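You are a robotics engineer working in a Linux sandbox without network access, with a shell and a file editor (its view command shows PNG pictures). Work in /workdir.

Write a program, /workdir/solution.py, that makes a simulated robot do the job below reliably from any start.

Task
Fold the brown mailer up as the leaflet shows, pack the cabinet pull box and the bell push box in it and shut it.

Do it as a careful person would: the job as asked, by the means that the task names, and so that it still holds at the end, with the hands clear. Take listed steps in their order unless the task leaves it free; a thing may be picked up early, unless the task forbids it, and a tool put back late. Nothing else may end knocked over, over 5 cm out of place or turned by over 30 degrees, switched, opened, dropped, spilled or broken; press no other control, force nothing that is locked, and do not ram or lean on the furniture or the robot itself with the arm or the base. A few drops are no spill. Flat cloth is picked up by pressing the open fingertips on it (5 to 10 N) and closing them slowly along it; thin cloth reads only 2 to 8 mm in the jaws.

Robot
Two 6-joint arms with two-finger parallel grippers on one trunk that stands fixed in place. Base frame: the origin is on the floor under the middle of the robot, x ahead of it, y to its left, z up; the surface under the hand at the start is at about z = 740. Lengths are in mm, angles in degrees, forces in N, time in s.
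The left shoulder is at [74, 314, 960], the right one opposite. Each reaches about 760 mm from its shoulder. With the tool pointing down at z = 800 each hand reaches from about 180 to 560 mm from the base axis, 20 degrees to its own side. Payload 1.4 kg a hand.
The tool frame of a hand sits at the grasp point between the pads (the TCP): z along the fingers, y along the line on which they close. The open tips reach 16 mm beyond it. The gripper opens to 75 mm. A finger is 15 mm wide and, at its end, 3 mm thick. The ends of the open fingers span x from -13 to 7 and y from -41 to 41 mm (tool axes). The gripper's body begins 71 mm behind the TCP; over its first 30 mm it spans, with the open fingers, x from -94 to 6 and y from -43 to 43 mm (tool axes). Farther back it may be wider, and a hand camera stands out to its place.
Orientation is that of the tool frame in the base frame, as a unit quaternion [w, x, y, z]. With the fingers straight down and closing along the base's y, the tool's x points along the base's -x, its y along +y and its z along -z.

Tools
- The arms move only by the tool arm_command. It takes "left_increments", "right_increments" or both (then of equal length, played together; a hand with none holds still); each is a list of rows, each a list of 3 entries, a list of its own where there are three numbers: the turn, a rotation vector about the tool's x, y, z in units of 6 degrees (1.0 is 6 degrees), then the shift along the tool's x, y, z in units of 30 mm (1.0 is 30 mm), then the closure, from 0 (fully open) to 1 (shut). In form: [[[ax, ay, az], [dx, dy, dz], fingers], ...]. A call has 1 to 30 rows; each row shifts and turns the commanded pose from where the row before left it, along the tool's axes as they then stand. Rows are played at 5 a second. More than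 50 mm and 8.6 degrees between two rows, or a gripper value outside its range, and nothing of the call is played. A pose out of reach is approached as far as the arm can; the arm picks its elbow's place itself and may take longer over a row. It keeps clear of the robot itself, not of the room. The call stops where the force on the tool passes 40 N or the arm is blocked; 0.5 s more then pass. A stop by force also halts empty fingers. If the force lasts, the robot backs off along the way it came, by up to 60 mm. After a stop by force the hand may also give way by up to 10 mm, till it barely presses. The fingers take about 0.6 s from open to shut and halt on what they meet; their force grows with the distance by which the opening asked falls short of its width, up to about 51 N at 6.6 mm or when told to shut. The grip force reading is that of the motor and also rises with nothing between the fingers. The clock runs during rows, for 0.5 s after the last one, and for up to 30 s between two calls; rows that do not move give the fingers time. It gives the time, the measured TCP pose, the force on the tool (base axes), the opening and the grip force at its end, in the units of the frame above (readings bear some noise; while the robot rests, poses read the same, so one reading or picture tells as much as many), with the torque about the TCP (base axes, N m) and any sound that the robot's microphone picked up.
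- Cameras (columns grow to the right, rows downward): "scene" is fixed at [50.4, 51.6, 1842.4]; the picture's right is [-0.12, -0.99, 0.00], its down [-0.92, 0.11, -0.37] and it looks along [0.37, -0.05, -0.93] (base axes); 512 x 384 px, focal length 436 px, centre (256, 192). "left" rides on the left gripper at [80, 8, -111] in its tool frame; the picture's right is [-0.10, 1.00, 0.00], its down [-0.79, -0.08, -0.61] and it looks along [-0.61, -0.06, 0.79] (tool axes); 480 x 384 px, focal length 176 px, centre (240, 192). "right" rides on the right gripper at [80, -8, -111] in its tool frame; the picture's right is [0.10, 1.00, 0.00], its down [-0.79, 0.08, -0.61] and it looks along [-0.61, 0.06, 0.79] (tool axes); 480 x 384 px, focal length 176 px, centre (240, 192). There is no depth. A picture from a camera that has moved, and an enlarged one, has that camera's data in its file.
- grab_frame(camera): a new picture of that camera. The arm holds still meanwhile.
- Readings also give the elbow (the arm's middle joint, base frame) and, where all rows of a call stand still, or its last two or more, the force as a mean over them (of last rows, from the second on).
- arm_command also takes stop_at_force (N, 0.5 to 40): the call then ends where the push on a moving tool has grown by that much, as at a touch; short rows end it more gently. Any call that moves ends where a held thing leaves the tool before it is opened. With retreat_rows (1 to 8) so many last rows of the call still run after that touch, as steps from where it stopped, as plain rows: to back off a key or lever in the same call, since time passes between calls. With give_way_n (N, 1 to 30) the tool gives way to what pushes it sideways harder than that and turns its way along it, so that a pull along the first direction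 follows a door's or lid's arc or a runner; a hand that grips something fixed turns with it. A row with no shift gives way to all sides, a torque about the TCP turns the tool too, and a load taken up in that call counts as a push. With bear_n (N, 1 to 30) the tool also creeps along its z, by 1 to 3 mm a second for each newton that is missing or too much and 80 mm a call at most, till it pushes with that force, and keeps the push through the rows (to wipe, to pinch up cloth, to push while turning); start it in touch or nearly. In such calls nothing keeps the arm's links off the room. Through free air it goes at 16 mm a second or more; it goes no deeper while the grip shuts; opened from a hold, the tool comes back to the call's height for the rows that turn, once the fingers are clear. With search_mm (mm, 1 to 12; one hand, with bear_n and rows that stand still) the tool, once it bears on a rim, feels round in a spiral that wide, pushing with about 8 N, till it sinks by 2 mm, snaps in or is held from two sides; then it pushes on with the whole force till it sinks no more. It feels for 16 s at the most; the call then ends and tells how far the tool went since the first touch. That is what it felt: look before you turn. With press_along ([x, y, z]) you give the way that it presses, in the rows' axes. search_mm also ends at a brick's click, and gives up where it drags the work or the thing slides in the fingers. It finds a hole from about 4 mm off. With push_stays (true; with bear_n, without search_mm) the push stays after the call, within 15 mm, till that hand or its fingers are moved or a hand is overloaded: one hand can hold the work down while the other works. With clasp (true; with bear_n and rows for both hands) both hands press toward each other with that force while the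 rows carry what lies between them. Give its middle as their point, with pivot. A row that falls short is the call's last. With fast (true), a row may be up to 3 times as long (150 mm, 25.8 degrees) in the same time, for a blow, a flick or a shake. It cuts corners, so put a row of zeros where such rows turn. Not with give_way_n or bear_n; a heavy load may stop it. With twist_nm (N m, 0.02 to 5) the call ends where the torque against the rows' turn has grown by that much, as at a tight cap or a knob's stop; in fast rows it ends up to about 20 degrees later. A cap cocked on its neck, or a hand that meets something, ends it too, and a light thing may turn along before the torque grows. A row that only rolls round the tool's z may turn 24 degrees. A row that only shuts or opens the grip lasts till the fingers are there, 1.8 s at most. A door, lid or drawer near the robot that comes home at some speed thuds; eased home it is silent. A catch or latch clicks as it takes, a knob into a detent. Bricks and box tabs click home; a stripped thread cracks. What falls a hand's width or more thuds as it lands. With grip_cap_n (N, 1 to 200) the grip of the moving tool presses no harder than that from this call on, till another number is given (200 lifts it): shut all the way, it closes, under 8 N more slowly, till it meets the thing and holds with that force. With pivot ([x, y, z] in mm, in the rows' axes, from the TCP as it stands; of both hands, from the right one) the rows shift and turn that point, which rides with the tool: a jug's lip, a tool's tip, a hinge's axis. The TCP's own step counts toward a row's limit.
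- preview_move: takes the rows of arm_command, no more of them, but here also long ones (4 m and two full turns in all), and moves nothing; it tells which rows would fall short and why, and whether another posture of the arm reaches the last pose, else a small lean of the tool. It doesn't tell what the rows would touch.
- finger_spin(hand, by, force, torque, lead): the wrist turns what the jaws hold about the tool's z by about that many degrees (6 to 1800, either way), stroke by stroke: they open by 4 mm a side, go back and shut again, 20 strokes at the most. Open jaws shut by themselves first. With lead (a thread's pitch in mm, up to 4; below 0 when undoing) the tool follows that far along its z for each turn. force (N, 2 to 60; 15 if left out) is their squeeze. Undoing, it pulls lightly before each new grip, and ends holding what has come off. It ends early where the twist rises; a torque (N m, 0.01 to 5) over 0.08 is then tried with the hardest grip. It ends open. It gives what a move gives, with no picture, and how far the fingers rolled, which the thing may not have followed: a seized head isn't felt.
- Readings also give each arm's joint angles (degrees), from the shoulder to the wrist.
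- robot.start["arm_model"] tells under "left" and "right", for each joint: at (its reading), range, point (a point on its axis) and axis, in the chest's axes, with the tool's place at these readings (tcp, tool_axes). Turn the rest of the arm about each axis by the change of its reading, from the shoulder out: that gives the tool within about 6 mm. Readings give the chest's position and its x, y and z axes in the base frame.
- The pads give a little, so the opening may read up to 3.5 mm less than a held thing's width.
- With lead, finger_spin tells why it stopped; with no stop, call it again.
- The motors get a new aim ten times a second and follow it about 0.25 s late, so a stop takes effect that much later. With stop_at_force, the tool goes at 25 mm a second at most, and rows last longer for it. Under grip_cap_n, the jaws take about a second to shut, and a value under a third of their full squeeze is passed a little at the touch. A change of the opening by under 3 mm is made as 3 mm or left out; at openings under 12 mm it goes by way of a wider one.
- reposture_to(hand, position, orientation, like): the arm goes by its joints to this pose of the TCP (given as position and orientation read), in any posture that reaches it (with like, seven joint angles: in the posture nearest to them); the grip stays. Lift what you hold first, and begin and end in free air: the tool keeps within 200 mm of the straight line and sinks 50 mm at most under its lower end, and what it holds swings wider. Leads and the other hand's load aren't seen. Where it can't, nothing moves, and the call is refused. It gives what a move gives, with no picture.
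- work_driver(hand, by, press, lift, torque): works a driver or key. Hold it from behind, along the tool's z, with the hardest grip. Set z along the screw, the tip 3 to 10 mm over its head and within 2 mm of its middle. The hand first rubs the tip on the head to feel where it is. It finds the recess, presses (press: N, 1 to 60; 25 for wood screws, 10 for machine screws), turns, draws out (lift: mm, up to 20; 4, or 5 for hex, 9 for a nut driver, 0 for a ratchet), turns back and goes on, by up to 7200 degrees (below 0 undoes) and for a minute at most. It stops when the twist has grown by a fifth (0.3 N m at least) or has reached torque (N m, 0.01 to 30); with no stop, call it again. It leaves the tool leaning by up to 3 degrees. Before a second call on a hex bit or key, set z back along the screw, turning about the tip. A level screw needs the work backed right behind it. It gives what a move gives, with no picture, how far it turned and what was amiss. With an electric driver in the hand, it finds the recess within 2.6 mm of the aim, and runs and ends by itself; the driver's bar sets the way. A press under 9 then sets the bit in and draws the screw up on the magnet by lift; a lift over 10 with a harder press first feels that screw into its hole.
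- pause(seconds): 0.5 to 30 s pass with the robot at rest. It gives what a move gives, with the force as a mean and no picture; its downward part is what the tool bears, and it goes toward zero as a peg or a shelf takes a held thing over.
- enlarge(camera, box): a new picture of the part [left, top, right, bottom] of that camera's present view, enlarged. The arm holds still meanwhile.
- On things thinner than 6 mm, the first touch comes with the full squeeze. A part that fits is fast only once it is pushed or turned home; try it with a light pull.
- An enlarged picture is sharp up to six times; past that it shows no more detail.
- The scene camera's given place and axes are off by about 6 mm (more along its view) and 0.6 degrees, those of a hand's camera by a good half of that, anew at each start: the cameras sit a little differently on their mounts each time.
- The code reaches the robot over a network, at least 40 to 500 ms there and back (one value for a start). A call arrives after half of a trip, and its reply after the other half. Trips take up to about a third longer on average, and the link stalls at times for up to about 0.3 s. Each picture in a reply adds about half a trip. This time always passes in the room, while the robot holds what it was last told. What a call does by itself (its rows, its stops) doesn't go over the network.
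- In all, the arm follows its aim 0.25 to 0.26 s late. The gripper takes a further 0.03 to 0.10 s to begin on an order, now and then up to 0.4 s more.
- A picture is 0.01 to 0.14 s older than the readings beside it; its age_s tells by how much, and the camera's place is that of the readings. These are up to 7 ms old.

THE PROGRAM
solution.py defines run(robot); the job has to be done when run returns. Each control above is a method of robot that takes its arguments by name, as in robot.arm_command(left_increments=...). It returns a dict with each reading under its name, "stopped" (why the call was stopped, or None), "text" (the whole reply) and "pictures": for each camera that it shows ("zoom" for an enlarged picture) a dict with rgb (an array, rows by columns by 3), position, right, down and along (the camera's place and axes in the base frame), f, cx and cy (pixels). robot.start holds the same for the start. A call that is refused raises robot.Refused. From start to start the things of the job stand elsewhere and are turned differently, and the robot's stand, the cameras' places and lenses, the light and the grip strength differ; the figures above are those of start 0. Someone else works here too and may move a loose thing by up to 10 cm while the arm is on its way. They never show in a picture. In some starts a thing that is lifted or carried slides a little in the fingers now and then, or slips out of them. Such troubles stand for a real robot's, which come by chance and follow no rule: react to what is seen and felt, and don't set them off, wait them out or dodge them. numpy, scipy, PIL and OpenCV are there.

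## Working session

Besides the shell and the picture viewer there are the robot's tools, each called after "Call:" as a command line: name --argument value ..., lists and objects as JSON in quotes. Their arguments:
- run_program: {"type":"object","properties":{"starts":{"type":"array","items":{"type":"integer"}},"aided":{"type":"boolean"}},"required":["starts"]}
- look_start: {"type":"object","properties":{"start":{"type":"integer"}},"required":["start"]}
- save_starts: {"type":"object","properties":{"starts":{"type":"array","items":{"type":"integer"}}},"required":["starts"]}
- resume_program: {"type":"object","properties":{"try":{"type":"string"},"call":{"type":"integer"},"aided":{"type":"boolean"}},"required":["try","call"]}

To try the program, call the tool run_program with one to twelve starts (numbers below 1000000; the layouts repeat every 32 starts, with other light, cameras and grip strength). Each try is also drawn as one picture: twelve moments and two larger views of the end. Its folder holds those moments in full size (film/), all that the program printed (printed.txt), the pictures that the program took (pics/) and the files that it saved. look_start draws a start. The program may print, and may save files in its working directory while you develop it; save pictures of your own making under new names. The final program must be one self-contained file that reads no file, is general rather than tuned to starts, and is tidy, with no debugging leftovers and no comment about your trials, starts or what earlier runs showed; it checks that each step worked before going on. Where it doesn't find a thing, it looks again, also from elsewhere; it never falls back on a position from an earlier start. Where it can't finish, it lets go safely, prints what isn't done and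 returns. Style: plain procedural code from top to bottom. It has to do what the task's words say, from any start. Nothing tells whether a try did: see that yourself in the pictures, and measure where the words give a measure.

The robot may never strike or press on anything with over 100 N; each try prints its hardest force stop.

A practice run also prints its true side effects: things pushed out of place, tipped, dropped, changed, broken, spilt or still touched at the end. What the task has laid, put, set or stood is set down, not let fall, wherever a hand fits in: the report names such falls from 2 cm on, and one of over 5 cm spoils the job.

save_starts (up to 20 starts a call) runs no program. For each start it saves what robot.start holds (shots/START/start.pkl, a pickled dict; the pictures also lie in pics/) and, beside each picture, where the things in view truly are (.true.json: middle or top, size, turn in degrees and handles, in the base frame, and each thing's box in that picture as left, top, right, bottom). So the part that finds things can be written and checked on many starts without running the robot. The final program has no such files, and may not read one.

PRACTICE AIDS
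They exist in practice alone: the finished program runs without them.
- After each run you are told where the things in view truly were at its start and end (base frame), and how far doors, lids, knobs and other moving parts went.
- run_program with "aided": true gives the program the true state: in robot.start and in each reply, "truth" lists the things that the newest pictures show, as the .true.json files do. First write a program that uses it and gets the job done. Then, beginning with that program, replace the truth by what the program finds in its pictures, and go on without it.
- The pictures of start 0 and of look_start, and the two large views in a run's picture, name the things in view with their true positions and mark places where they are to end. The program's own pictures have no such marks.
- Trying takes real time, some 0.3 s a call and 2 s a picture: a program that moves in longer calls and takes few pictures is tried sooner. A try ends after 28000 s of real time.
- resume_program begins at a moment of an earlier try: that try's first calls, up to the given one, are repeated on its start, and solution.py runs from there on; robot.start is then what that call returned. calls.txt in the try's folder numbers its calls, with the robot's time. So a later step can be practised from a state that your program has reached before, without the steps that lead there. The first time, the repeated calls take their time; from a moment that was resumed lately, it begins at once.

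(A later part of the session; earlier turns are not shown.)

```bash
cd /workdir && cat dev/base.py dev/model.py dev/arm.py
```

```text
import numpy as np
import cv2
from scipy.optimize import least_squares
from scipy.spatial.distance import cdist
from scipy.spatial.transform import Rotation

HANDS = ('left', 'right')
SIDE = {'left': -1, 'right': 1}          # sign of X in the mailer frame
OTHER = {'left': 'right', 'right': 'left'}
UP = np.array([0.0, 0.0, 1.0])
TABLE = 740.0


# ---------------------------------------------------------------- geometry
def unit(v):
    v = np.asarray(v, float)
    return v / np.linalg.norm(v)


def pose(R, p):
    T = np.eye(4)
    T[:3, :3], T[:3, 3] = R, p
    return T


def inv(T):
    return pose(T[:3, :3].T, -T[:3, :3].T @ T[:3, 3])


def rot(axis, degrees):
    x, y, z = unit(axis)
    K = np.array([[0, -z, y], [z, 0, -x], [-y, x, 0]])
    a = np.radians(degrees)
    return np.eye(3) + np.sin(a) * K + (1 - np.cos(a)) * K @ K


def rotvec(R):
    return np.degrees(Rotation.from_matrix(R).as_rotvec())


def twist(d):
    """Pose from a shift (mm) and a rotation vector (degrees)."""
    return pose(Rotation.from_rotvec(np.radians(d[3:])).as_matrix(), d[:3])


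def apply(T, points):
    return np.asarray(points, float) @ T[:3, :3].T + T[:3, 3]


def shifted(T, v):
    return pose(T[:3, :3], T[:3, 3] + v)


def axes(z, x=None, y=None):
    """Orientation with the given z, and x or y as near as can be to the one given."""
    z = unit(z)
    if x is not None:
        y = np.cross(z, x)
    x = unit(np.cross(y, z))
    return np.column_stack([x, np.cross(z, x), z])


def between(A, B, s):
    turn = Rotation.from_rotvec(np.radians(rotvec(A[:3, :3].T @ B[:3, :3])) * s).as_matrix()
    return pose(A[:3, :3] @ turn, A[:3, 3] + s * (B[:3, 3] - A[:3, 3]))


def apart(A, B):
    return np.linalg.norm(B[:3, 3] - A[:3, 3]), np.linalg.norm(rotvec(A[:3, :3].T @ B[:3, :3]))


def table_pose(x, y, yaw, z=TABLE + 1.5):
    return pose(rot(UP, yaw), [x, y, z])


def yaw_of(T):
    return np.degrees(np.arctan2(T[1, 0], T[0, 0]))


def nudged(T, x, y, yaw):
    return pose(rot(UP, yaw) @ T[:3, :3], T[:3, 3] + [x, y, 0])


def grid(*ranges):
    return np.stack(np.meshgrid(*ranges, indexing='ij'), -1).reshape(-1, len(ranges)).astype(float)

# ---------------------------------------------------------------- the mailer's shape
# Mailer frame: origin in the middle of the floor (mid thickness), X along its length,
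# Y toward the lid, Z up.  Outlines are given for the flat blank.
CARD = 3.0
HALF_X, HALF_Y = 98.2, 61.5


def mirrored(points, sx=1, sy=1):
    return [(sx * x, sy * y) for x, y in points]


def make_panels():
    """name -> (parent, point on the hinge, hinge axis, outline); positive angles fold up."""
    ear = [(94.9, 64.2), (148, 64.6), (151.6, 68), (151.6, 110), (126.7, 123.8), (94.9, 125.8)]
    wing = [(87.1, 130.2), (100, 133.5), (113, 141), (129, 158), (144.2, 181.3), (144.2, 220.2), (87.1, 240.5)]
    corner = [(59.1 + 23 * np.cos(a), 284.8 + 23 * np.sin(a)) for a in np.radians([0, 22, 45, 68, 90])]
    notch = [(10.5 * np.cos(a), -127.7 + 10.5 * np.sin(a)) for a in np.radians([180, 135, 90, 45, 0])]
    front = [(-94.9, -127.7)] + notch + [(94.9, -127.7), (94.9, -HALF_Y), (-94.9, -HALF_Y)]
    flap = [(82.1, 247.6)] + corner
    panels = {
        'floor': (None, (0, 0), (1, 0), [(-HALF_X, -HALF_Y), (HALF_X, -HALF_Y), (HALF_X, HALF_Y), (-HALF_X, HALF_Y)]),
        'front': ('floor', (0, -HALF_Y), (-1, 0), front),
        'back': ('floor', (0, HALF_Y), (1, 0), [(-94.9, HALF_Y), (94.9, HALF_Y), (94.9, 128.3), (-94.9, 128.3)]),
        'lid': ('back', (0, 128.3), (1, 0), [(-87.1, 128.3), (87.1, 128.3), (87.1, 247.6), (-87.1, 247.6)]),
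        'flap': ('lid', (0, 247.6), (1, 0), flap + mirrored(flap, -1)[::-1]),
    }
    for side, s in (('left', -1), ('right', 1)):
        for name, parent, x, outline in (
                ('front ear', 'front', 94.9, mirrored(ear, 1, -1)[::-1]),
                ('back ear', 'back', 94.9, ear),
                ('wing', 'lid', 87.1, wing),
                ('outer', 'floor', HALF_X, [(HALF_X, -62.3), (165.2, -62.3), (165.2, 62.3), (HALF_X, 62.3)]),
                ('top', side + ' outer', 165.2, [(165.2, -59), (172, -58.7), (172, 58.7), (165.2, 59)]),
                ('inner', side + ' top', 172, [(172, -58.7), (235.8, -55.5), (235.8, 55.5), (172, 58.7)])):
            panels[side + ' ' + name] = (parent, (s * x, 0), (0, -s), mirrored(outline, s)[::s])
    return {k: (p, np.array([*at, 0.0]), np.array([*ax, 0.0]), np.array(o, float)) for k, (p, at, ax, o) in panels.items()}


PANELS = make_panels()
HINGES = [k for k in PANELS if k != 'floor']


def panel_frames(angles):
    """Pose of each panel in the mailer frame; it maps flat coordinates to folded ones."""
    frames = {'floor': np.eye(4)}
    for name in HINGES:
        parent, at, axis, _ = PANELS[name]
        R = rot(axis, angles.get(name, 0.0))
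        frames[name] = frames[parent] @ pose(R, at - R @ at)
    return frames


def make_cover():
    """Panel number at each square millimetre of the flat blank, -1 beside it."""
    cover = np.full((640, 640), -1, np.int32)
    for k, panel in enumerate(PANELS.values()):
        cv2.fillPoly(cover, [np.round((panel[3] + 320) * 8).astype(np.int32)], k, shift=3)
    return cover


def make_rim(spacing=5.0):
    """Points along the edges of all panels: panel number, flat place, outward normal."""
    rim = []
    for k, (_, _, _, outline) in enumerate(PANELS.values()):
        for a, b in zip(outline, np.roll(outline, -1, 0)):
            n = int(np.linalg.norm(b - a) / spacing)
            x, y = unit(b - a)
            rim += [[k, *(a + s * (b - a)), 0, y, -x, 0] for s in (np.arange(n) + 0.5) / max(n, 1)]
    rim = np.array(rim)
    return rim[:, 0].astype(int), rim[:, 1:4], rim[:, 4:7]


def carried_by(hinge, panel):
    return panel is not None and (panel == hinge or carried_by(hinge, PANELS[panel][0]))


COVER = make_cover()
RIM_PANEL, RIM_AT, RIM_OUT = make_rim()
CARRIES = np.array([[carried_by(hinge, panel) for hinge in HINGES] for panel in PANELS])


def panel_poses(M, angles):
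    return M @ np.array(list(panel_frames(angles).values()))


def placed(poses, panel, points):
    """Flat points, each on its own panel, where the panels' poses put them."""
    return np.einsum('nij,nj->ni', poses[panel, :3, :3], points) + poses[panel, :3, 3]


def surface(angles, spacing=22):
    """Points spread over the card, in the mailer frame."""
    y, x = np.nonzero(COVER[::spacing, ::spacing] >= 0)
    flat = np.c_[x, y, 0 * x] * spacing - [320, 320, 0]
    return placed(panel_poses(np.eye(4), angles), COVER[y * spacing, x * spacing], flat)


def first_hit(poses, eye, points):
    """The panel that each ray from the eye through a point meets first (-1 for none), and how far along it."""
    R, origin = poses[:, :3, :3], poses[:, :3, 3]
    start = np.einsum('kji,kj->ki', R, eye - origin)[:, None]
    ray = (points - eye) @ R
    far = -start[..., 2] / (ray[..., 2] + 1e-9)
    x, y = (np.clip(start[..., i] + far * ray[..., i] + 320.5, 0, 639).astype(int) for i in (0, 1))
    far[(COVER[y, x] != np.arange(len(poses))[:, None]) | (far < 0)] = np.inf
    nearest = far.min(0)
    return np.where(np.isfinite(nearest), far.argmin(0), -1), nearest


# ---------------------------------------------------------------- arms
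JOINTS = [0, 1, 3, 4, 5, 6]                       # the third listed joint is a dummy
LAG = np.array([0.3, 1.0, 0.8, 0.65, 0.7, 0.6])   # degrees by which friction keeps a joint behind
STIFF = np.radians([80, 80, 80, 10, 10, 10]) * 1000   # N mm per degree
BACKLASH = np.array([0, 0, 0, 0.24, 0.17, 0.15])
MOST_LEAD = 112                                   # mm that a command may lie beyond the fingertip
TIP = np.array([1.5, 0.0, 15.0])                  # end of the shut fingers, tool frame
robot = None
last = {}                                         # newest readings
sounds = []
arms = {}


class Hitch(Exception):
    """A step went amiss; it is tried again after a new look."""


class Unfinished(Exception):
    """A step can't be done."""


def forward(hand, q):
    """Tool pose, joint axes and joint points for the joint angles q."""
    arm = arms[hand]
    T, ax, pt = np.eye(4), [], []
    for a, p, turn in zip(arm['axis'], arm['point'], q - arm['at']):
        ax.append(T[:3, :3] @ a)
        pt.append(T[:3, :3] @ p + T[:3, 3])
        R = rot(a, turn)
        T = T @ pose(R, p - R @ p)
    return T @ arm['tool'], np.array(ax), np.array(pt)


def inverse(hand, T, q, limits=True):
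    """Joint angles near q for the tool pose T, and by how much (mm) they miss it."""
    q = np.array(q, float)
    low, high = arms[hand]['range'].T
    for _ in range(40):
        P, ax, pt = forward(hand, q)
        e = np.r_[T[:3, 3] - P[:3, 3], 2.6 * rotvec(T[:3, :3] @ P[:3, :3].T)]
        if np.linalg.norm(e) < 0.02:
            break
        J = np.vstack([np.cross(ax, P[:3, 3] - pt).T, 149 * ax.T])
        step = np.degrees(np.linalg.solve(J.T @ J + 20 * np.eye(6), J.T @ e))
        q += step * min(1, 25 / np.abs(step).max())
        if limits:
            q = np.clip(q, low, high)
    return q, np.linalg.norm(e)


def read_pose(hand):
    w, x, y, z = last[hand + '_orientation']
    return pose(Rotation.from_quat([x, y, z, w]).as_matrix(), last[hand + '_position'])


def read_joints(hand):
    return inverse(hand, read_pose(hand), np.array(last[hand + '_joint angles'])[JOINTS], False)[0]


def joint_error(hand, q, offset=None):
    """True minus read joint angles: the zero offsets, and the play taken up by the hand's weight."""
    T, ax, pt = forward(hand, q)
    weight = np.cross(T[:3, :3] @ [-35, 0, -90] + T[:3, 3] - pt, [0, 0, -0.007])
    play = BACKLASH * np.tanh((weight * ax).sum(1) / 0.1)
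    return (arms[hand]['offset'] if offset is None else offset) + play


def tool_pose(hand):
    """Where the tool truly is."""
    q = read_joints(hand)
    return forward(hand, q + joint_error(hand, q))[0]


def given_pose(pic):
    R = np.column_stack([pic['right'], pic['down'], pic['along']])
    return pose(Rotation.from_matrix(R).as_matrix(), pic['position'])


def picture(camera, box=None):
    if box is None:
        return robot.grab_frame(camera=camera)['pictures'][camera]
    return robot.enlarge(camera=camera, box=box)['pictures']['zoom']


def connect(the_robot):
    """Takes over the robot's first readings and its arm models."""
    global robot
    robot = the_robot
    last.update(robot.start)
    chest = np.array(last['chest position'])
    for hand in HANDS:
        m = robot.start['arm_model'][hand]
        arms[hand] = {k: np.array(m[k], float)[JOINTS] for k in ('axis', 'point', 'at', 'range')}
        arm = arms[hand]
        arm['axis'] /= np.linalg.norm(arm['axis'], axis=1, keepdims=True)
        arm['point'] += chest
        arm['tool'] = pose(Rotation.from_matrix(np.array(m['tool_axes']).T).as_matrix(), m['tcp'] + chest)
        arm.update(offset=np.zeros(6), mount=np.zeros(6), grip=0.0, trim=np.zeros(6), way=np.zeros(6),
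                   lean=np.zeros(6), push=np.zeros(3), tip=TIP, load=np.zeros((0, 4)))
        arm.update(sent=read_pose(hand), q=read_joints(hand), camera=inv(read_pose(hand)) @ given_pose(last['pictures'][hand]))


def aim(hand):
    """The true pose that the hand was last sent to."""
    q = arms[hand]['q']
    return forward(hand, q + joint_error(hand, q))[0]


def row_to(hand, q):
    """Command that takes the hand to the read joint angles q, leading each joint by its friction."""
    arm = arms[hand]
    T, ax, pt = forward(hand, q)
    levers = np.cross(ax, apply(T, arm['tip']) - pt)
    lean = levers @ arm['push'] / STIFF
    lean /= max(1, np.linalg.norm(np.radians(lean) @ levers) / MOST_LEAD)
    arm['way'] = np.clip(arm['way'] + (q + lean - arm['q'] - arm['lean']) / 0.25, -1, 1)
    arm.update(q=q, lean=lean)
    return forward(hand, q + lean + LAG * arm['way'] + arm['trim'])[0], float(np.clip(arm['grip'], 0, 1))


def send(commands, again=True, **options):
    """Plays (pose, closure) commands as rows; raises Hitch where a hand meets something or loses its load."""
    rows = {hand: [] for hand in commands}
    for step in zip(*commands.values()):
        gaps = np.array([apart(arms[hand]['sent'], T) for hand, (T, _) in zip(commands, step)]).max(0)
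        n = 1 + int(max(gaps[0] / 48, gaps[1] / 8.3))
        for hand, (T, grip) in zip(commands, step):
            for left in range(n, 0, -1):
                D = inv(arms[hand]['sent']) @ between(arms[hand]['sent'], T, 1 / left)
                arms[hand]['sent'] = arms[hand]['sent'] @ D
                rows[hand].append([(rotvec(D[:3, :3]) / 6).tolist(), (D[:3, 3] / 30).tolist(), grip])
            arms[hand]['sent'] = T
    for i in range(0, len(next(iter(rows.values()))), 30):
        try:
            reply = robot.arm_command(**{h + '_increments': r[i:i + 30] for h, r in rows.items()}, **options)
        except robot.Refused as why:
            reply = {'stopped': f'a move was refused ({why})', 'text': ''}
        last.update(reply)
        sounds.append(reply.get('heard') or '')
        remarks(reply)
        if reply['stopped']:
            if again and 'left the tool' in reply['stopped'] and not any(len(arms[h]['load']) for h in HANDS):
                for hand in HANDS:
                    stay(hand)
                    arms[hand]['push'] = 0.7 * arms[hand]['push']
                return send({h: [row_to(h, arms[h]['q'])] * 3 for h in HANDS}, False, **options)
            for hand in HANDS:
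                relax(hand)
            raise Hitch(reply['stopped'])
        if 'out of reach' in reply['text']:
            for hand in rows:
                relax(hand)
            return


def stay(hand):
    """Makes the place where the hand is its commanded one."""
    arms[hand]['sent'] = read_pose(hand)
    try:
        last.update(robot.reposture_to(hand=hand, position=last[hand + '_position'], orientation=last[hand + '_orientation']))
    except robot.Refused as why:
        print('The', hand, 'hand keeps its command:', why)


def relax(hand):
    """Drops a hand's aim and push, so that it rests where it is."""
    arms[hand].update(q=read_joints(hand), trim=np.zeros(6), way=np.zeros(6), lean=np.zeros(6), push=np.zeros(3))
    stay(hand)


def move(paths, step=30.0, turn=6.0, grip=None, rest=0, push=None, gap=None, **options):
    """Takes hands along true poses (hand -> pose or list of poses), in rows of at most step mm."""
    paths = {h: [p] if isinstance(p, np.ndarray) else list(p) for h, p in paths.items()}
    rows = {h: [] for h in paths}
    now = {h: aim(h) for h in paths}
    if grip is not None:
        for h in paths:
            arms[h]['grip'] = grip
    for goals in zip(*paths.values()):
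        gaps = np.array([apart(now[h], T) for h, T in zip(paths, goals)]).max(0)
        more = {h: (push or {}).get(h, arms[h]['push']) - arms[h]['push'] for h in paths}
        n = max(1, int(np.ceil(max(gaps[0] / step, gaps[1] / turn, max(map(np.linalg.norm, more.values())) / 3))))
        for h, T in zip(paths, goals):
            for k in range(1, n + 1):
                if gap is not None:
                    arms[h]['grip'] += (1 - gap / 75 - arms[h]['grip']) / (n + 1 - k)
                arms[h]['push'] = arms[h]['push'] + more[h] / n
                error = joint_error(h, arms[h]['q'])
                q, miss = inverse(h, between(now[h], T, k / n), arms[h]['q'] + error)
                dbg(miss > 2 and k == n, '!! out of reach', h, T[:3, 3].round(), round(miss), q.round())
                rows[h].append(row_to(h, q - joint_error(h, q - error)))
            now[h] = T
    for h in paths:
        rows[h] += [row_to(h, arms[h]['q']) for _ in range(rest)]
    send(rows, **options)


def settle(*hands, within=1.0, tries=4, most=1.5):
    """Trims the command till the hands have truly got to where they were sent."""
    for _ in range(tries):
        rows = {}
        for hand in hands:
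            arm = arms[hand]
            if apart(aim(hand), tool_pose(hand))[0] > within:
                miss = arm['q'] - read_joints(hand)
                off = np.abs(miss) > 0.12
                back = off & (np.sign(miss) * arm['way'] < 0.9)
                arm['way'] = np.where(off, np.sign(miss), arm['way'])
                arm['trim'] = np.clip(arm['trim'] + np.where(off & ~back, miss, 0), -most, most)
                rows[hand] = [row_to(hand, arm['q']) for _ in range(2)]
        if not rows:
            break
        send(rows)


def posture(hand, T):
    """Joint angles for the tool pose T from the arm's nominal measures, and the degrees left to the nearest limit."""
    s = SIDE[hand]
    wrist = T[:3, :3] @ [-44.3, 0, -166] + T[:3, 3] - [60, -300 * s, 960]
    yaw = np.degrees(np.arctan2(wrist[1], wrist[0]))
    R = rot(UP, -yaw) @ T[:3, :3]
    pitch = np.degrees(np.arctan2(R[0, 2], R[2, 2]))
    pitch += 360 * (pitch < -60)
    out = np.hypot(*wrist[:2]) - 20 - 74 * np.sin(np.radians(pitch))
    up = wrist[2] - 74 * np.cos(np.radians(pitch))
    span = np.hypot(out, up)
    bend = np.arccos(np.clip((span ** 2 - 264 ** 2 - 252.3 ** 2) / (2 * 264 * 252.3), -1, 1))
    shoulder = np.degrees(np.arctan2(out, up) - np.arctan2(252.3 * np.sin(bend), 264 + 252.3 * np.cos(bend)))
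    elbow = np.degrees(bend) + 13.76
    q = np.array([s * yaw, shoulder, elbow, pitch - shoulder - elbow,
                  90 - s * np.degrees(np.arcsin(R[1, 2])), s * np.degrees(np.arctan2(R[1, 0], R[1, 1]))])
    low, high = arms[hand]['range'].T
    return q, min((q - low).min(), (high - q).min(), (512 - span) / 2)
```

```bash
cd /workdir && cat dev/clear.py dev/dbg.py dev/e25.py; ls runs/064_start196; cat runs/064_start196/printed.txt | tail -20
```

```text
# ---------------------------------------------------------------- keeping clear
folds = dict.fromkeys(HINGES, 0.0)                # degrees, as last seen or as a step should have left them
loose, fast = set(), set()                        # hinges that have been worked, and those that the tabs hold square
things = {}                                       # name -> (pose, half size)
put_in = set()                                    # boxes that have been brought into the mailer
world = {}                                        # the mailer's pose 'M', and the places chosen for the things
progress = {'calibrated': False, 'left pressed': 0, 'right pressed': 0, 'lid home': False}
PLATE = (pose(np.eye(3), [32, 0, 886]), np.array([133, 425, 7]))      # what the arms stand on


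def hold_fast(hinges):
    for name in hinges:
        fast.add(name)
        loose.discard(name)
        folds[name] = 90.0


def finger_points():
    points = []
    for z in (15, 5, -12, -30, -48, -66):
        wide = np.interp(-z, [-15, 35, 52], [-4, -50, -94])
        thick = np.interp(-z, [-15, 12, 55], [2.5, 6.5, 22])
        points += [(x, y, z) for x in np.linspace(wide, 7, 2 + int((7 - wide) / 25)) for y in (0, thick)]
    return np.array(points)


FINGER = finger_points()
BODY = np.array([(x, y, -81, 12) for x in np.linspace(-82, -6, 5) for y in np.linspace(-31, 31, 4)]
                + [(-44, 0, z, 30) for z in (-112, -135)] + [(-44, 0, -166, 34)]
                + [(x, 0, -118, 14) for x in (-5, 15, 35, 55)] + [(86, y, -118, 21) for y in (-8, 8)], float)


def arm_balls(hand, q, gap):
    """Balls (x, y, z, radius) that stand for the arm at the true joint angles q."""
    T, _, pt = forward(hand, q)
    fingers = np.vstack([(FINGER + [0, gap / 2, 0]) * [1, s, 1] for s in (1, -1)])
    balls = np.vstack([np.c_[fingers, np.zeros(len(fingers))], BODY, arms[hand]['load']])
    balls = [np.c_[apply(T, balls[:, :3]), balls[:, 3]]]
    wrist = apply(T, [-44.3, 0, -166])
    motor = wrist + 68 * unit(pt[4] - wrist)
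    for a, b, radius in ((pt[1], pt[2], 40), (pt[2], pt[3], 38), (pt[3], wrist, 33), (wrist, motor, 35)):
        line = np.linspace(a, b, 2 + int(np.linalg.norm(b - a) / 30))
        balls.append(np.c_[line, np.full(len(line), radius)])
    return np.vstack(balls)


def gap_to_block(balls, T, half):
    return np.linalg.norm(np.maximum(np.abs(apply(inv(T), balls[:, :3])) - half, 0), axis=1) - balls[:, 3]


def blocks():
    """All that stands on the table, as blocks."""
    found = list(things.values())
    for name, F in panel_frames(folds).items() if 'M' in world else ():
        low, high = PANELS[name][3].min(0), PANELS[name][3].max(0)
        found.append((world['M'] @ F @ twist([*(low + high) / 2, 0, 0, 0, 0]), np.r_[(high - low) / 2, CARD / 2]))
    return found


def clearance(hand, joints):
    """Least distance of the arm from the things, the table, the robot's plate and the other arm, for each posture."""
    gap, other = 75 * (1 - arms[hand]['grip']), OTHER[hand]
    balls = np.array([arm_balls(hand, q + arms[hand]['offset'], gap) for q in joints])
    flat = balls.reshape(-1, 4)
    others = arm_balls(other, arms[other]['q'] + arms[other]['offset'], 75 * (1 - arms[other]['grip']))
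    on_base = np.hypot(flat[:, 0] - 70, np.abs(flat[:, 1]) - 300) < 110
    gaps = [gap_to_block(flat, *block) for block in blocks()]
    gaps += [flat[:, 2] - flat[:, 3] - TABLE, gap_to_block(flat, *PLATE) + 999 * on_base,
             (cdist(flat[:, :3], others[:, :3]) - others[:, 3]).min(1) - flat[:, 3]]
    return np.min(gaps, 0).reshape(len(joints), -1).min(1)


def rest_pose(hand):
    return pose(axes([0, 0, -1], x=[-1, 0, 0]), [270, -SIDE[hand] * 380, 950])


def joints_for(hand, T):
    q = inverse(hand, T, posture(hand, T)[0])[0]
    return q - joint_error(hand, q)


def joint_steps(hand, stops):
    """Joint angles along straight legs between the stops, a row's length apart."""
    steps = []
    for a, b in zip(stops, stops[1:]):
        poses = [forward(hand, a + s * (b - a))[0] for s in np.linspace(0, 1, 7)]
        gaps = np.array([apart(A, B) for A, B in zip(poses, poses[1:])]).max(0) * 6
        n = int(np.ceil(max(gaps[0] / 32, gaps[1] / 5.5, 1e-3)))
        steps += [a + k / n * (b - a) for k in range(1, n + 1)]
    return steps


def route(hand, end):
    """The shortest of a few ways to the joint angles that keeps clear, else the one that keeps clearest."""
    start = arms[hand]['q']
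    if np.abs(end - start).max() < 1:
        return [end]

    def detours(q):
        T = forward(hand, q)[0]
        inward = unit([60 - T[0, 3], -300 * SIDE[hand] - T[1, 3], 0])
        outward = np.array([0, -SIDE[hand], 0])
        shifts = (70 * UP, -70 * T[:3, 2], 110 * inward + 40 * UP, 110 * outward + 30 * UP)
        return [[]] + [[inverse(hand, shifted(T, v), q)[0]] for v in shifts if posture(hand, shifted(T, v))[1] > 3]
    ways = [[start] + a + home + b + [end] for a in detours(start) for b in detours(end)
            for home in ([], [joints_for(hand, rest_pose(hand))])]
    ways.sort(key=lambda way: np.linalg.norm(np.diff(way, axis=0), axis=1).sum() + 10 * len(way))
    first, final = clearance(hand, [start, end])
    best = (-np.inf, None)
    for way in ways:
        steps = joint_steps(hand, way)
        k = np.arange(len(steps))
        need = np.minimum(25, np.minimum(first + 4 * k, final + 4 * k[::-1]) - 3)
        spare = (clearance(hand, steps) - need).min()
        best = max(best, (spare, steps), key=lambda b: b[0])
        if spare > 0:
            break
    dbg(best[0] < -2, '!! route', hand, round(best[0]), round(first), round(final))
    return best[1]


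def swing(goals, grip=None, rest=0, **options):
    """Takes hands to true poses in free air, by their joints."""
    for hand in goals if grip is not None else ():
        arms[hand]['grip'] = grip
    ways = {hand: route(hand, joints_for(hand, T)) for hand, T in goals.items()}
    n = max(map(len, ways.values())) + rest
    send({hand: [row_to(hand, q) for q in way + way[-1:] * (n - len(way))] for hand, way in ways.items()}, **options)


def reach_for(hand, T, grip, rest=2):
    """Takes an empty hand to a pose, after the other has made way if it is idle."""
    other = OTHER[hand]
    if arms[other]['grip'] == 0 and apart(aim(other), rest_pose(other))[0] > 30:
        swing({other: rest_pose(other)})
    arms[hand]['tip'] = TIP
    swing({hand: T}, grip=grip, rest=rest, grip_cap_n=200)


# ---------------------------------------------------------------- poses about the mailer
FLIP_X, FLIP_Y = np.diag([-1.0, 1, 1, 1]), np.diag([1.0, -1, 1, 1])


def slant(heading, dip, roll=90):
    """Tool pointing toward heading (degrees from X) and down by dip; roll turns the camera up from below."""
    z = rot(UP, heading) @ rot([0, 1, 0], dip) @ [1, 0, 0]
    below = rot(UP, heading) @ rot([0, 1, 0], dip) @ [0, 0, -1]
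    return axes(z, x=rot(z, roll) @ below)


def at(hand, R, point, tip=TIP, frame=None):
    """Pose with the tip at a point of the mailer frame; given for the right hand, mirrored for the left."""
    T = pose(R, np.asarray(point, float) - R @ tip)
    return (world['M'] if frame is None else frame) @ (T if hand == 'right' else FLIP_X @ T @ FLIP_Y)


def own(hand, v):
    """A vector of the right hand's version of the mailer frame, in the base frame."""
    return world['M'][:3, :3] @ (np.asarray(v, float) * [SIDE[hand], 1, 1])


# ---------------------------------------------------------------- development aids
import pickle, time
np.set_printoptions(precision=1, suppress=True, linewidth=200)
LOG = []
USE_TRUTH = False
QUIET = True
TRACE = open('trace.txt', 'w') if 'NO_TRACE' not in globals() else None
KEY = {'wall top': 'top', 'outer wall': 'outer', 'inner wall': 'inner', 'lid wing': 'wing', 'front wall': 'front', 'back wall': 'back', 'tuck flap': 'flap'}
def say(*a):
    print(*a, file=TRACE, flush=True)
def dbg(cond, *a):
    if cond: say('  ', *a)
def short(n):
    n = n.replace('brown mailer ', '')
    for a, b in KEY.items(): n = n.replace(a, b)
    return n
def true_angles(tr=None):
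    return {short(t['name']): t['now'] for t in (tr or last.get('truth') or []) if 'now' in t}
def true_mailer(tr=None):
    m = [t for t in (tr or last.get('truth') or []) if t['name'] == 'brown mailer']
    return '%d,%d,%d,%d,%d' % (*m[0]['centre'], m[0]['yaw'], m[0]['tilt']) if m else ''
ab = lambda k: ''.join(w[0] for w in k.split()).upper() if ' ' in k else k
def astr(A, skip=True):
    return ' '.join(f'{ab(k)}={v:.{int(k in ("front", "back") and v > 80)}f}' for k, v in sorted(A.items()) if abs(v) > 2.5 and not (k in fast and abs(v - 90) < 7) and not (skip and abs(v - 90) < 3.5 and k not in ('front', 'back', 'lid')))
def tstr():
    return str(true_mailer()) + ' ' + astr(true_angles(), False)
SEEN = {}
def picture(camera, box=None):
    r = robot.enlarge(camera=camera, box=box) if box is not None else robot.grab_frame(camera=camera)
    p = r['pictures']['zoom' if box is not None else camera]
    if 'truth' in r:
        last['truth'] = r['truth']
        if SEEN.get('t') != last['t']: SEEN.clear()
        SEEN.update({t['name']: t for t in r['truth']}, t=last['t'])
    LOG.append(dict(cam=camera, box=box, pic=dict(p, rgb=None), png=cv2.imencode('.jpg', p['rgb'][..., ::-1], [1, 97, cv2.IMWRITE_JPEG_SAMPLING_FACTOR, 0x111111])[1], n=robot.n, folds=dict(folds), loose=set(loose), fast=set(fast), world=dict(world), things=dict(things),
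                    state={k: v for k, v in last.items() if k not in ('pictures', 'text', 'arm_model')}, cal={h: (a['offset'], a['mount']) for h, a in arms.items()}))
    return p
def seen():
    return [t for k, t in SEEN.items() if k != 't']
def compare(best, views):
    _, share, M, A = best
    out = f'look #{len(LOG) - len(views)} {share:.2f} {M[0, 3]:.0f},{M[1, 3]:.0f},{yaw_of(M):.0f} {astr(A, False)}'
    if 'brown mailer' in SEEN:
        if world.get('gauge') is None: world['gauge'] = M @ inv(true_M(seen()))
        T = world['gauge'] @ true_M(seen()); TA = true_angles(seen()); d = apart(T, M)
        bad = [f'{ab(k)}:{v:.0f}' for k, v in TA.items() if abs(v - A[k]) > (4 if k.split()[-1] not in ('top', 'inner') else 12)]
        if d[0] > 4 or d[1] > 1.5 or bad: out += f'  ## TRUE {true_mailer(seen())} d={d[0]:.0f} ' + ' '.join(bad)
    say(out)
def gauge():
    world['gauge'] = None
def override():
    if USE_TRUTH and 'brown mailer' in SEEN:
        if apart(world['gauge'] @ true_M(seen()), world['M'])[0] > 8: world['M'] = world['gauge'] @ true_M(seen())
        folds.update({k: v for k, v in true_angles(seen()).items() if abs(v - folds[k]) > 6})
def save():
    pickle.dump(dict(log=LOG, start=START), open('log.pkl', 'wb'))
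def show(h, tag='', tip=(1.5, 0, 15)):
    T = tool_pose(h); A = aim(h); Mi = inv(world['M'])
    want = apply(Mi @ A, tip); tip = apply(Mi @ T, tip); f = lambda v: ','.join(f'{x:.0f}' for x in v)
    say(f"    . {tag} {h[0]} tip={f(tip)} err={f(tip - want)} F={f(last[h + '_ft_force'])} g={last[h + '_finger_gap']:.0f} {true_mailer()} {astr(true_angles())}")
FLATC = {'front': (0, -94.7), 'back': (0, 95.2), 'lid': (0, 188.2), 'flap': (0, 278)}
for _s, _k in (('left', -1), ('right', 1)):
    FLATC.update({_s + ' ' + n: (_k * x, y) for n, x, y in (('front ear', 122.5, -93.7), ('back ear', 122.5, 93.7), ('outer', 132, 0), ('top', 168.9, 0), ('inner', 205.1, 0), ('wing', 112, 189))})
def true_M(tr):
    F = panel_frames({**folds, **true_angles(tr)}); known = true_angles(tr)
    m = [t for t in tr if t['name'] == 'brown mailer'][0]
    A = [[0, 0, 0]]; B = [m['centre']]
    for t in tr:
        n = short(t['name'])
        if n in FLATC and PANELS[n][0] in ('floor', *known):
            A.append(apply(F[n], [*FLATC[n], 0])); B.append(t['centre'])
    A = np.array(A, float); B = np.array(B, float)
    f = lambda x: np.r_[(apply(table_pose(*x), A) - B)[:, :2].ravel(), (x[2] - m['yaw']) * 1.0]
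    return table_pose(*least_squares(f, [*m['centre'][:2], m['yaw']], loss='soft_l1').x)
def remarks(reply):
    for line in reply['text'].split('\n'):
        if not line.startswith(('t:', 'left_', 'right_', 'chest', 'truth', 'stops so far')) and 'joints allow' not in line and 'head pan' not in line and line.strip():
            say('  >>', line[:200])
def where():
    for t in seen():
        if t['name'] in ITEMS:
            t = dict(t, centre=apply(world['gauge'] if world.get('gauge') is not None else np.eye(4), t['centre']).round()); P = things.get(t['name'], [np.eye(4)])[0]
            say('   ', t['name'][:4], 'true', t['centre'], t['yaw'], t.get('tilt'), 'in box', apply(inv(world['M']), t['centre']).round(), 'err', (P[:3, 3] - t['centre']).round(), round((yaw_of(P) - t['yaw'] + 90) % 180 - 90))

RESUME = None
class Counter:
    """Counts the calls, so that a checkpoint knows its call number."""
    def __init__(s, r, n=0): s.r = r; s.n = n; s.start = r.start; s.Refused = getattr(r, 'Refused', Exception); s.dry = hasattr(r, 'T') and isinstance(r.T, dict)
    def __getattr__(s, k):
        def f(*a, **kw):
            s.n += 1
            return getattr(s.r, k)(*a, **kw)
        return f
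STOP = ()
def mark(name):
    if name.startswith(STOP): raise Unfinished('stop at ' + name)
    pickle.dump(dict(n=robot.n, arms=arms, last={k: v for k, v in last.items() if k != 'pictures'}, world=world, folds=folds, loose=loose, fast=fast, things=things, colour=table_colour, start=START, name=name), open(f'mark_{robot.n}.pkl', 'wb'))
    say(f'[{name} @{robot.n} t={last["t"]:.0f} cpu={time.process_time():.0f}]')
def begin(r):
    global robot, START
    if RESUME is None:
        START = dict(r.start, pictures={k: dict(p, rgb=None) for k, p in r.start['pictures'].items()})
        connect(Counter(r)); return None
    import base64
    S = min((pickle.loads(base64.b64decode(x)) for x in RESUME), key=lambda S: abs(S['last']['t'] - r.start['t']) + sum(np.abs(np.array(S['last'][h + '_position']) - r.start[h + '_position']).sum() for h in HANDS)); robot = Counter(r, S['n']); START = robot.start = S['start']
    arms.update(S['arms']); last.update(S['last']); world.update(S['world']); folds.update(S['folds']); things.update(S['things']); table_colour.update(S['colour'])
    loose.update(S.get('loose', ['left wing', 'front', 'back', 'lid'] + [h for h in HINGES if 'ear' in h])); fast.update(S.get('fast', []))
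    if 'loose' not in S:
        for h in HANDS:
            if world.get(h + ' seated'): hold_fast(f'{h} {part}' for part in ('outer', 'top', 'inner', 'front ear', 'back ear'))
    if robot.dry: r.resume(S)
    return S
final_run = run
def run(r):
    S = begin(r)
    try:
        for name, stage in STAGES[0 if S is None else 5 if 'flap' in loose else 4:]:
            stage()
        say('DONE'); print('DONE')
    except Unfinished as why:
        say('UNFINISHED', why); print('UNFINISHED', why); give_up()
    finally:
        save()
USE_TRUTH = False
calls.txt
film
film.png
pics
printed.txt
solution.py
Done: the mailer is folded up and shut, with both boxes in it.
```

```bash
cd /workdir && cp dev/job.py dev/job_064.py && cat dev/sight.py | sed -n 150,405p
```

```text
    if not len(edges['P']):
        return dict(edges, off=np.zeros(0), strength=np.zeros(0))
    pace = np.maximum(0.75, reach * edges['scale'] / 20)[:, None]
    count = int(np.ceil((reach * edges['scale'] / pace[:, 0]).max())) + 3
    steps = np.arange(-count, count + 1) * pace
    probes = edges['uv'][:, None] + steps[..., None] * edges['across'][:, None]
    card, warmth, light, clear = np.moveaxis(sample(view['layers'], probes), -1, 0)
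    drop = lambda a, by: a[:, 3 - by:a.shape[1] - 3 - by] - a[:, 3 + by:a.shape[1] - 3 + by]
    outer = edges['outer'][:, None]
    strength = np.clip(np.where(outer, 1.3 * drop(card, 3), np.abs(drop(light, 2)) / 0.25), 0, 1) * (clear[:, 3:-3] > 0.9)
    slope = np.where(outer, np.maximum(drop(warmth, 1), 0), np.abs(drop(light, 1))) ** 2 + 1e-9
    off = steps[:, 3:-3] / edges['scale'][:, None]
    best = (strength * np.exp(-(off / reach) ** 2)).argmax(1)
    near = slope * (np.abs(np.arange(off.shape[1]) - best[:, None]) <= 3)
    edges['weight'] = edges['weight'] * (clear[:, count] > 0.9)
    return dict(edges, off=(near * off).sum(1) / near.sum(1), strength=strength[np.arange(len(best)), best])


def agreement(views, M, angles, reach=4.0):
    """For each panel, its expected edges that the views bear out less those that they don't, and all of them."""
    poses, total = panel_poses(M, angles), np.zeros((2, len(PANELS)))
    for view in views:
        e = match_edges(view, poses, reach)
        weight = e['weight'] * np.where(e['outer'], 1, 0.6)
        met = 1.4 * e['strength'] * np.exp(-(e['off'] / reach) ** 2) - 0.4
        total += [np.bincount(e['panel'], w, len(PANELS)) for w in (weight * met, weight)]
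    return total


def fit_edges(views, M, angles, spread, reaches):
    """Pulls the mailer's pose (3), its folds and each view's camera (6) onto the edges, each as loosely as its spread."""
    views, x = [dict(view, told=view['pose']) for view in views], np.zeros(len(spread))
    first = 3 + len(HINGES)
    for reach in (*reaches, None):
        now, bent = nudged(M, *x[:3]), {name: angles.get(name, 0.0) + d for name, d in zip(HINGES, x[3:])}
        for k, view in enumerate(views):
            view['pose'] = view['told'] @ twist(x[first + 6 * k:first + 6 * k + 6])
        if reach is None:
            return now, bent, views, information
        poses, slopes, offs, weights = panel_poses(now, bent), [], [], []
        for k, view in enumerate(views):
            e = match_edges(view, poses, reach)
            q = apply(inv(view['pose']), e['P'])
            n = np.c_[e['across'], -(e['across'] * q[:, :2]).sum(1) / q[:, 2]]
            N = n @ view['pose'][:3, :3].T
            lever = lambda point, axis: np.radians((np.cross(axis, e['P'] - point) * N).sum(1))
            J = np.zeros((len(q), len(x)))
            J[:, :3] = np.c_[N[:, :2], lever(now[:3, 3], UP)]
            for j, (name, F) in enumerate(zip(HINGES, poses[1:])):
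                J[:, 3 + j] = lever(apply(F, PANELS[name][1]), F[:3, :3] @ PANELS[name][2]) * CARRIES[e['panel'], j]
            J[:, first + 6 * k:first + 6 * k + 6] = -np.c_[n, np.radians(np.cross(q, n))]
            slopes.append(J), offs.append(e['off'])
            weights.append(e['weight'] * e['strength'] ** 2 * np.where(e['outer'], 1, 0.3))
        J, off, weight = np.vstack(slopes), np.concatenate(offs), np.concatenate(weights)
        step = np.zeros(len(x))
        for width in (1, 0.5, 0.3, 0.2, 0.2):
            w = weight / (1 + ((off - J @ step) / max(0.8, width * reach)) ** 2) / 2
            information = J.T @ (J * w[:, None]) + np.diag(spread ** -2.0)
            step = np.linalg.solve(information, J.T @ (w * off) - x / spread ** 2)
        x = x + step


FOLD_RANGE = {'front': (-4, 150), 'back': (-4, 150), 'lid': (-12, 100), 'flap': (-4, 120), 'ear': (-60, 176),
              'wing': (-42, 176), 'outer': (-4, 100), 'top': (-4, 120), 'inner': (-4, 120)}
SIDE_SHAPES = [(90, 85, 95), (90, 70, 110)] + [(outer, *curl) for outer in (42, 50, 58) for curl in (
    (2, 2), (25, 5), (50, 5), (55, 25), (35, 55), (48, 62), (25, 68))]
LID_SHAPES = [(91, 90)] + [(lid, flap) for lid in (26, 35, 45, 50, 55) for flap in (28, 47, 60)]
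SHAPES = {('lid', 'flap'): LID_SHAPES} | {(f'{side} outer', f'{side} top', f'{side} inner'): SIDE_SHAPES for side in HANDS}


def refine(views, M, angles, reaches):
    play = [0.4 if name in fast else 8 if name in loose and abs(angles[name]) > 3 else 1.5 for name in HINGES]
    spread = np.r_[20, 20, 10, play, [1, 1, 1, 0.2, 0.2, 0.2] * len(views)]
    return fit_edges(views, M, angles, spread, reaches)[:3]


def fit_mailer(views, M, angles):
    """The pose and folds that suit the views best, with the edges they explain; folds that don't suit are sought anew."""
    M, angles, fitted = refine(views, M, angles, (12, 8, 5, 4))
    for _ in range(3):
        before = dict(angles)
        for hinges, usual in SHAPES.items():
            if loose.issuperset(hinges):
                shapes = [{}] + [dict(zip(hinges, shape)) for shape in usual]
                angles.update(max(shapes, key=lambda shape: agreement(fitted, M, angles | shape, 5)[0].sum() - 3 * bool(shape)))
        met, expected = agreement(fitted, M, angles)
        for k, name in enumerate(HINGES, 1):
            if name in loose and met[k] < 0.6 * expected[k] + 2:
                tried = np.arange(*FOLD_RANGE[name.split()[-1]], 3.0 if name in ('back', 'lid') else 5.0)
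                scores = [agreement(fitted, M, {**angles, name: a}, 5)[0].sum() for a in (*tried, angles[name])]
                if max(scores) > scores[-1] + 4:
                    angles[name] = tried[np.argmax(scores)]
                    met, expected = agreement(fitted, M, angles)
        if angles == before:
            break
        M, angles, fitted = refine(views, M, angles, (8, 5, 4, 3))
    met, expected = agreement(fitted, M, angles).sum(1)
    return met, met / max(expected, 60), M, angles


def around(M, margin=45):
    """Points that frame the mailer with room to spare."""
    points = np.vstack([surface(folds, 40), surface({name: a / 2 for name, a in folds.items() if a < 80} | {
        name: a for name, a in folds.items() if a >= 80}, 40)])
    return (apply(M, points)[:, None] + margin * np.vstack([np.eye(3), -np.eye(3)[:2]])).reshape(-1, 3)


def look_pose(hand, heading=145, height=245):
    x, y = np.clip(apply(world['M'], surface(folds).mean(0))[:2], [380, -80], [520, 200])
    return at(hand, slant(heading, 63, 0), [*-160 * rot(UP, heading)[:2, 0], height], frame=table_pose(x, y, -90))


def look(hands=HANDS):
    """Finds the mailer's pose and folds anew from two views by the cameras of the free hands."""
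    for heading, margin in ((145, 45), (160, 200), (125, 120), (145, 400), (130, 120)):
        views = []
        for turn in (0, 35)[:3 - len(hands)]:
            swing({hand: look_pose(hand, heading + turn) for hand in hands}, grip=0, rest=2)
            views += [take(hand, around(world['M'], margin)) for hand in hands]
        best = fit_mailer(views, world['M'], folds)
        if best[1] < 0.75:
            M = best_outline(views, world['M'], *((280, 180, 40) if margin > 300 else (150, 45, 30)))
            best = max(best, fit_mailer(views, M, folds), key=lambda fit: fit[0])
        compare(best, views)
        if best[1] > 0.5:
            world['M'] = best[2]
            folds.update({name: angle for name, angle in best[3].items() if name not in fast})
            override()
            return views
        if margin > 100:
            world['M'] = M
    raise Unfinished("the mailer can't be made out")


def glance(hand):
    """Makes sure, from where the hand is, that the mailer has not been moved; a doubt that proved false isn't raised again."""
    if 'doubted' in world and apart(world.pop('doubted'), world['M'])[0] < 7:
        return
    views = [take(hand)]
    M, angles, fitted = refine(views, world['M'], folds, (8, 5, 4))
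    met, expected = agreement(fitted, M, angles).sum(1)
    dbg(met < 0.5 * expected or apart(M, world['M'])[0] > 8, 'glance', hand, round(met), round(expected), np.round(apart(M, world['M']), 1))
    if expected > 25 and (met < 0.38 * expected or apart(M, world['M'])[0] > 12):
        world['doubted'] = world['M']
        raise Hitch('the mailer has been moved')


CALIBRATION = ((145, 63, 0, (130, -80, 245)), (90, 40, -90, (0, -90, 220)), (90, 60, 0, (-90, 0, 110)),
               (210, 40, 0, (0, 0, 110)), (180, 20, 45, (130, -90, 220)), (120, 40, 90, (130, -30, 110)),
               (120, 80, 90, (0, 0, 220)))


def calibrate(count, enough):
    """Finds the arms' joint offsets and their cameras' mounts from views of the flat blank; true if enough of them agree."""
    views, frame = [], table_pose(*np.clip(apply(world['M'], [0, 55, 0])[:2], [390, -35], [420, 10]), -90)
    for hand in HANDS:
        for *turn, point in CALIBRATION[:count]:
            reach_for(hand, at(hand, slant(*turn), point, frame=frame), 0)
            views.append(take(hand))
    before = {hand: {part: arms[hand][part] for part in ('offset', 'mount')} for hand in HANDS}, world['M']
    if solve_calibration(views) >= enough:
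        gauge()
        return True
    for hand in HANDS:
        arms[hand].update(before[0][hand])
    world['M'] = before[1]
    return False


def solve_calibration(views):
    """Fits both arms and the blank's place to the views; gives how many of them agree, for the hand with fewer."""
    spread = np.r_[[1e-3] * (3 + len(HINGES)), 30, 30, 30, 6, 6, 6]
    for reaches in ((50, 35, 22, 14, 9, 6, 4, 3), (14, 9, 6, 4, 3), (6, 4, 3)):
        M, sightings = world['M'], []
        for view in views:
            view['pose'] = camera_pose(view)
            _, _, fitted, information = fit_edges([view], M, {}, spread, reaches)
            met, expected = agreement(fitted, M, {}).sum(1)
            if met > max(35, 0.6 * expected):
                doubt = 4 * np.linalg.inv(information[-6:, -6:]) + np.diag([0.7] * 3 + [0.15] * 3) ** 2
                sightings.append((view, inv(fitted[0]['pose']) @ M, np.linalg.inv(np.linalg.cholesky(doubt))))

        def misses(x):
            found = [x / np.r_[([2] * 6 + [3] * 3 + [0.3] * 3) * 2, 40, 40, 10]]
            for view, blank, weight in sightings:
                own_part = x[12 * HANDS.index(view['camera']):]
                D = blank @ inv(nudged(M, *x[24:])) @ camera_pose(view, own_part[:6], own_part[6:12])
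                found.append(weight @ np.r_[D[:3, 3], rotvec(D[:3, :3])])
            return np.concatenate(found)
        x = np.r_[[*(v for hand in HANDS for v in (*arms[hand]['offset'], *arms[hand]['mount']))], 0, 0, 0]
        result = least_squares(misses, x, loss='soft_l1', f_scale=2.0, max_nfev=25)
        for hand, part in zip(HANDS, (result.x[:12], result.x[12:24])):
            arms[hand].update(offset=part[:6], mount=part[6:])
        world['M'] = nudged(M, *result.x[24:])
    worst = np.sqrt((result.fun[27:].reshape(-1, 6) ** 2).mean(1))
    counts = [sum(view['camera'] == hand and bool(miss < 3) for (view, _, _), miss in zip(sightings, worst)) for hand in HANDS]
    dbg(True, 'calibration', counts, worst.round(1), [arms[h]['offset'] for h in HANDS])
    return min(counts)


def survey():
    """Wide views of the table from the scene camera and from both hands."""
    swing({hand: rest_pose(hand) for hand in HANDS}, grip=0, rest=2)
    views = [take(camera) for camera in ('scene', *HANDS)]
    swing({hand: at(hand, slant(85, 68, 0), [270, -40, 250], frame=table_pose(420, 0, -90)) for hand in HANDS}, rest=2)
    return views + [take(hand) for hand in HANDS]


ITEMS = {'cabinet pull box': ('teal', np.array([70, 22.5, 10.5])), 'bell push box': ('red', np.array([45, 25, 10.0]))}


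def fit_item(views, name, T, reach):
    """True if the views show the box within reach of T; its place is then noted."""
    colour, half = ITEMS[name]
    points = grid(np.linspace(-1, 1, 15), np.linspace(-1, 1, 7), [-0.6, 1]) * half
    T = best_pose(views, colour, points, T, reach, 90, min(20, reach / 8), doubt=0.0)[0]
    T, score = best_pose(views, colour, points, T, 12, 10, 3)
    dbg(score < 0.6, 'item', name, T[:3, 3].round(), round(score, 2), len(views))
    if score * len(views) > 0.45:
        things[name] = (T, half)
    return score * len(views) > 0.45


def find_item(name, views=None):
    for views in (views, None, None):
        if fit_item(views or survey() + look(), name, table_pose(480, 0, 0, TABLE + 10), 620):
            return
    raise Unfinished(f"the {name} can't be found")


def find_leaflet(views):
    """Notes the leaflet's stand, found by its pale foot and face against the table before it."""
    face = [(x, -90 + 0.57 * z, z) for x, z in grid(range(-200, 201, 25), (5, 20, 120, 250))]
    foot = [(x, y, 0) for x, y in grid((-200, -180), range(-85, 86, 17))]
    before = [(x, y, 0) for x, y in grid(range(-200, 201, 25), (-105, -120))] + [(-225, y, 0) for y in range(-120, 61, 12)]
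    signs = np.r_[np.ones(len(face + foot)), -2 * np.ones(len(before))]
    T, score = best_pose(views, 'paper', np.array(face + foot + before), table_pose(700, -330, -90, TABLE), 180, 35, 15, signs)
    dbg(True, 'leaflet', T[:2, 3].round(), round(yaw_of(T)), round(score, 2))
    things.update(foot=(T, np.array([210, 97, 3])), face=(T @ twist([0, -20, 133, -29.5, 0, 0]), np.array([210, 4, 153])))


def take_stock():
    """Calibrates the arms on the blank and finds all the things on the table."""
    for count, enough in ((4, 3), (7, 3), (7, 2)):
        views = survey()
        world['M'], score = best_pose(views, 'card', surface({}), table_pose(430, 60, 0), 320, 180, 24)
        find_leaflet(views[:1])
        if score > 0.15 and calibrate(count, enough):
            break
    else:
        raise Unfinished("the flat mailer can't be made out")
    views = survey()[1:]
    find_leaflet(views)
    views += look()
    for name in ITEMS:
        find_item(name, views)
```

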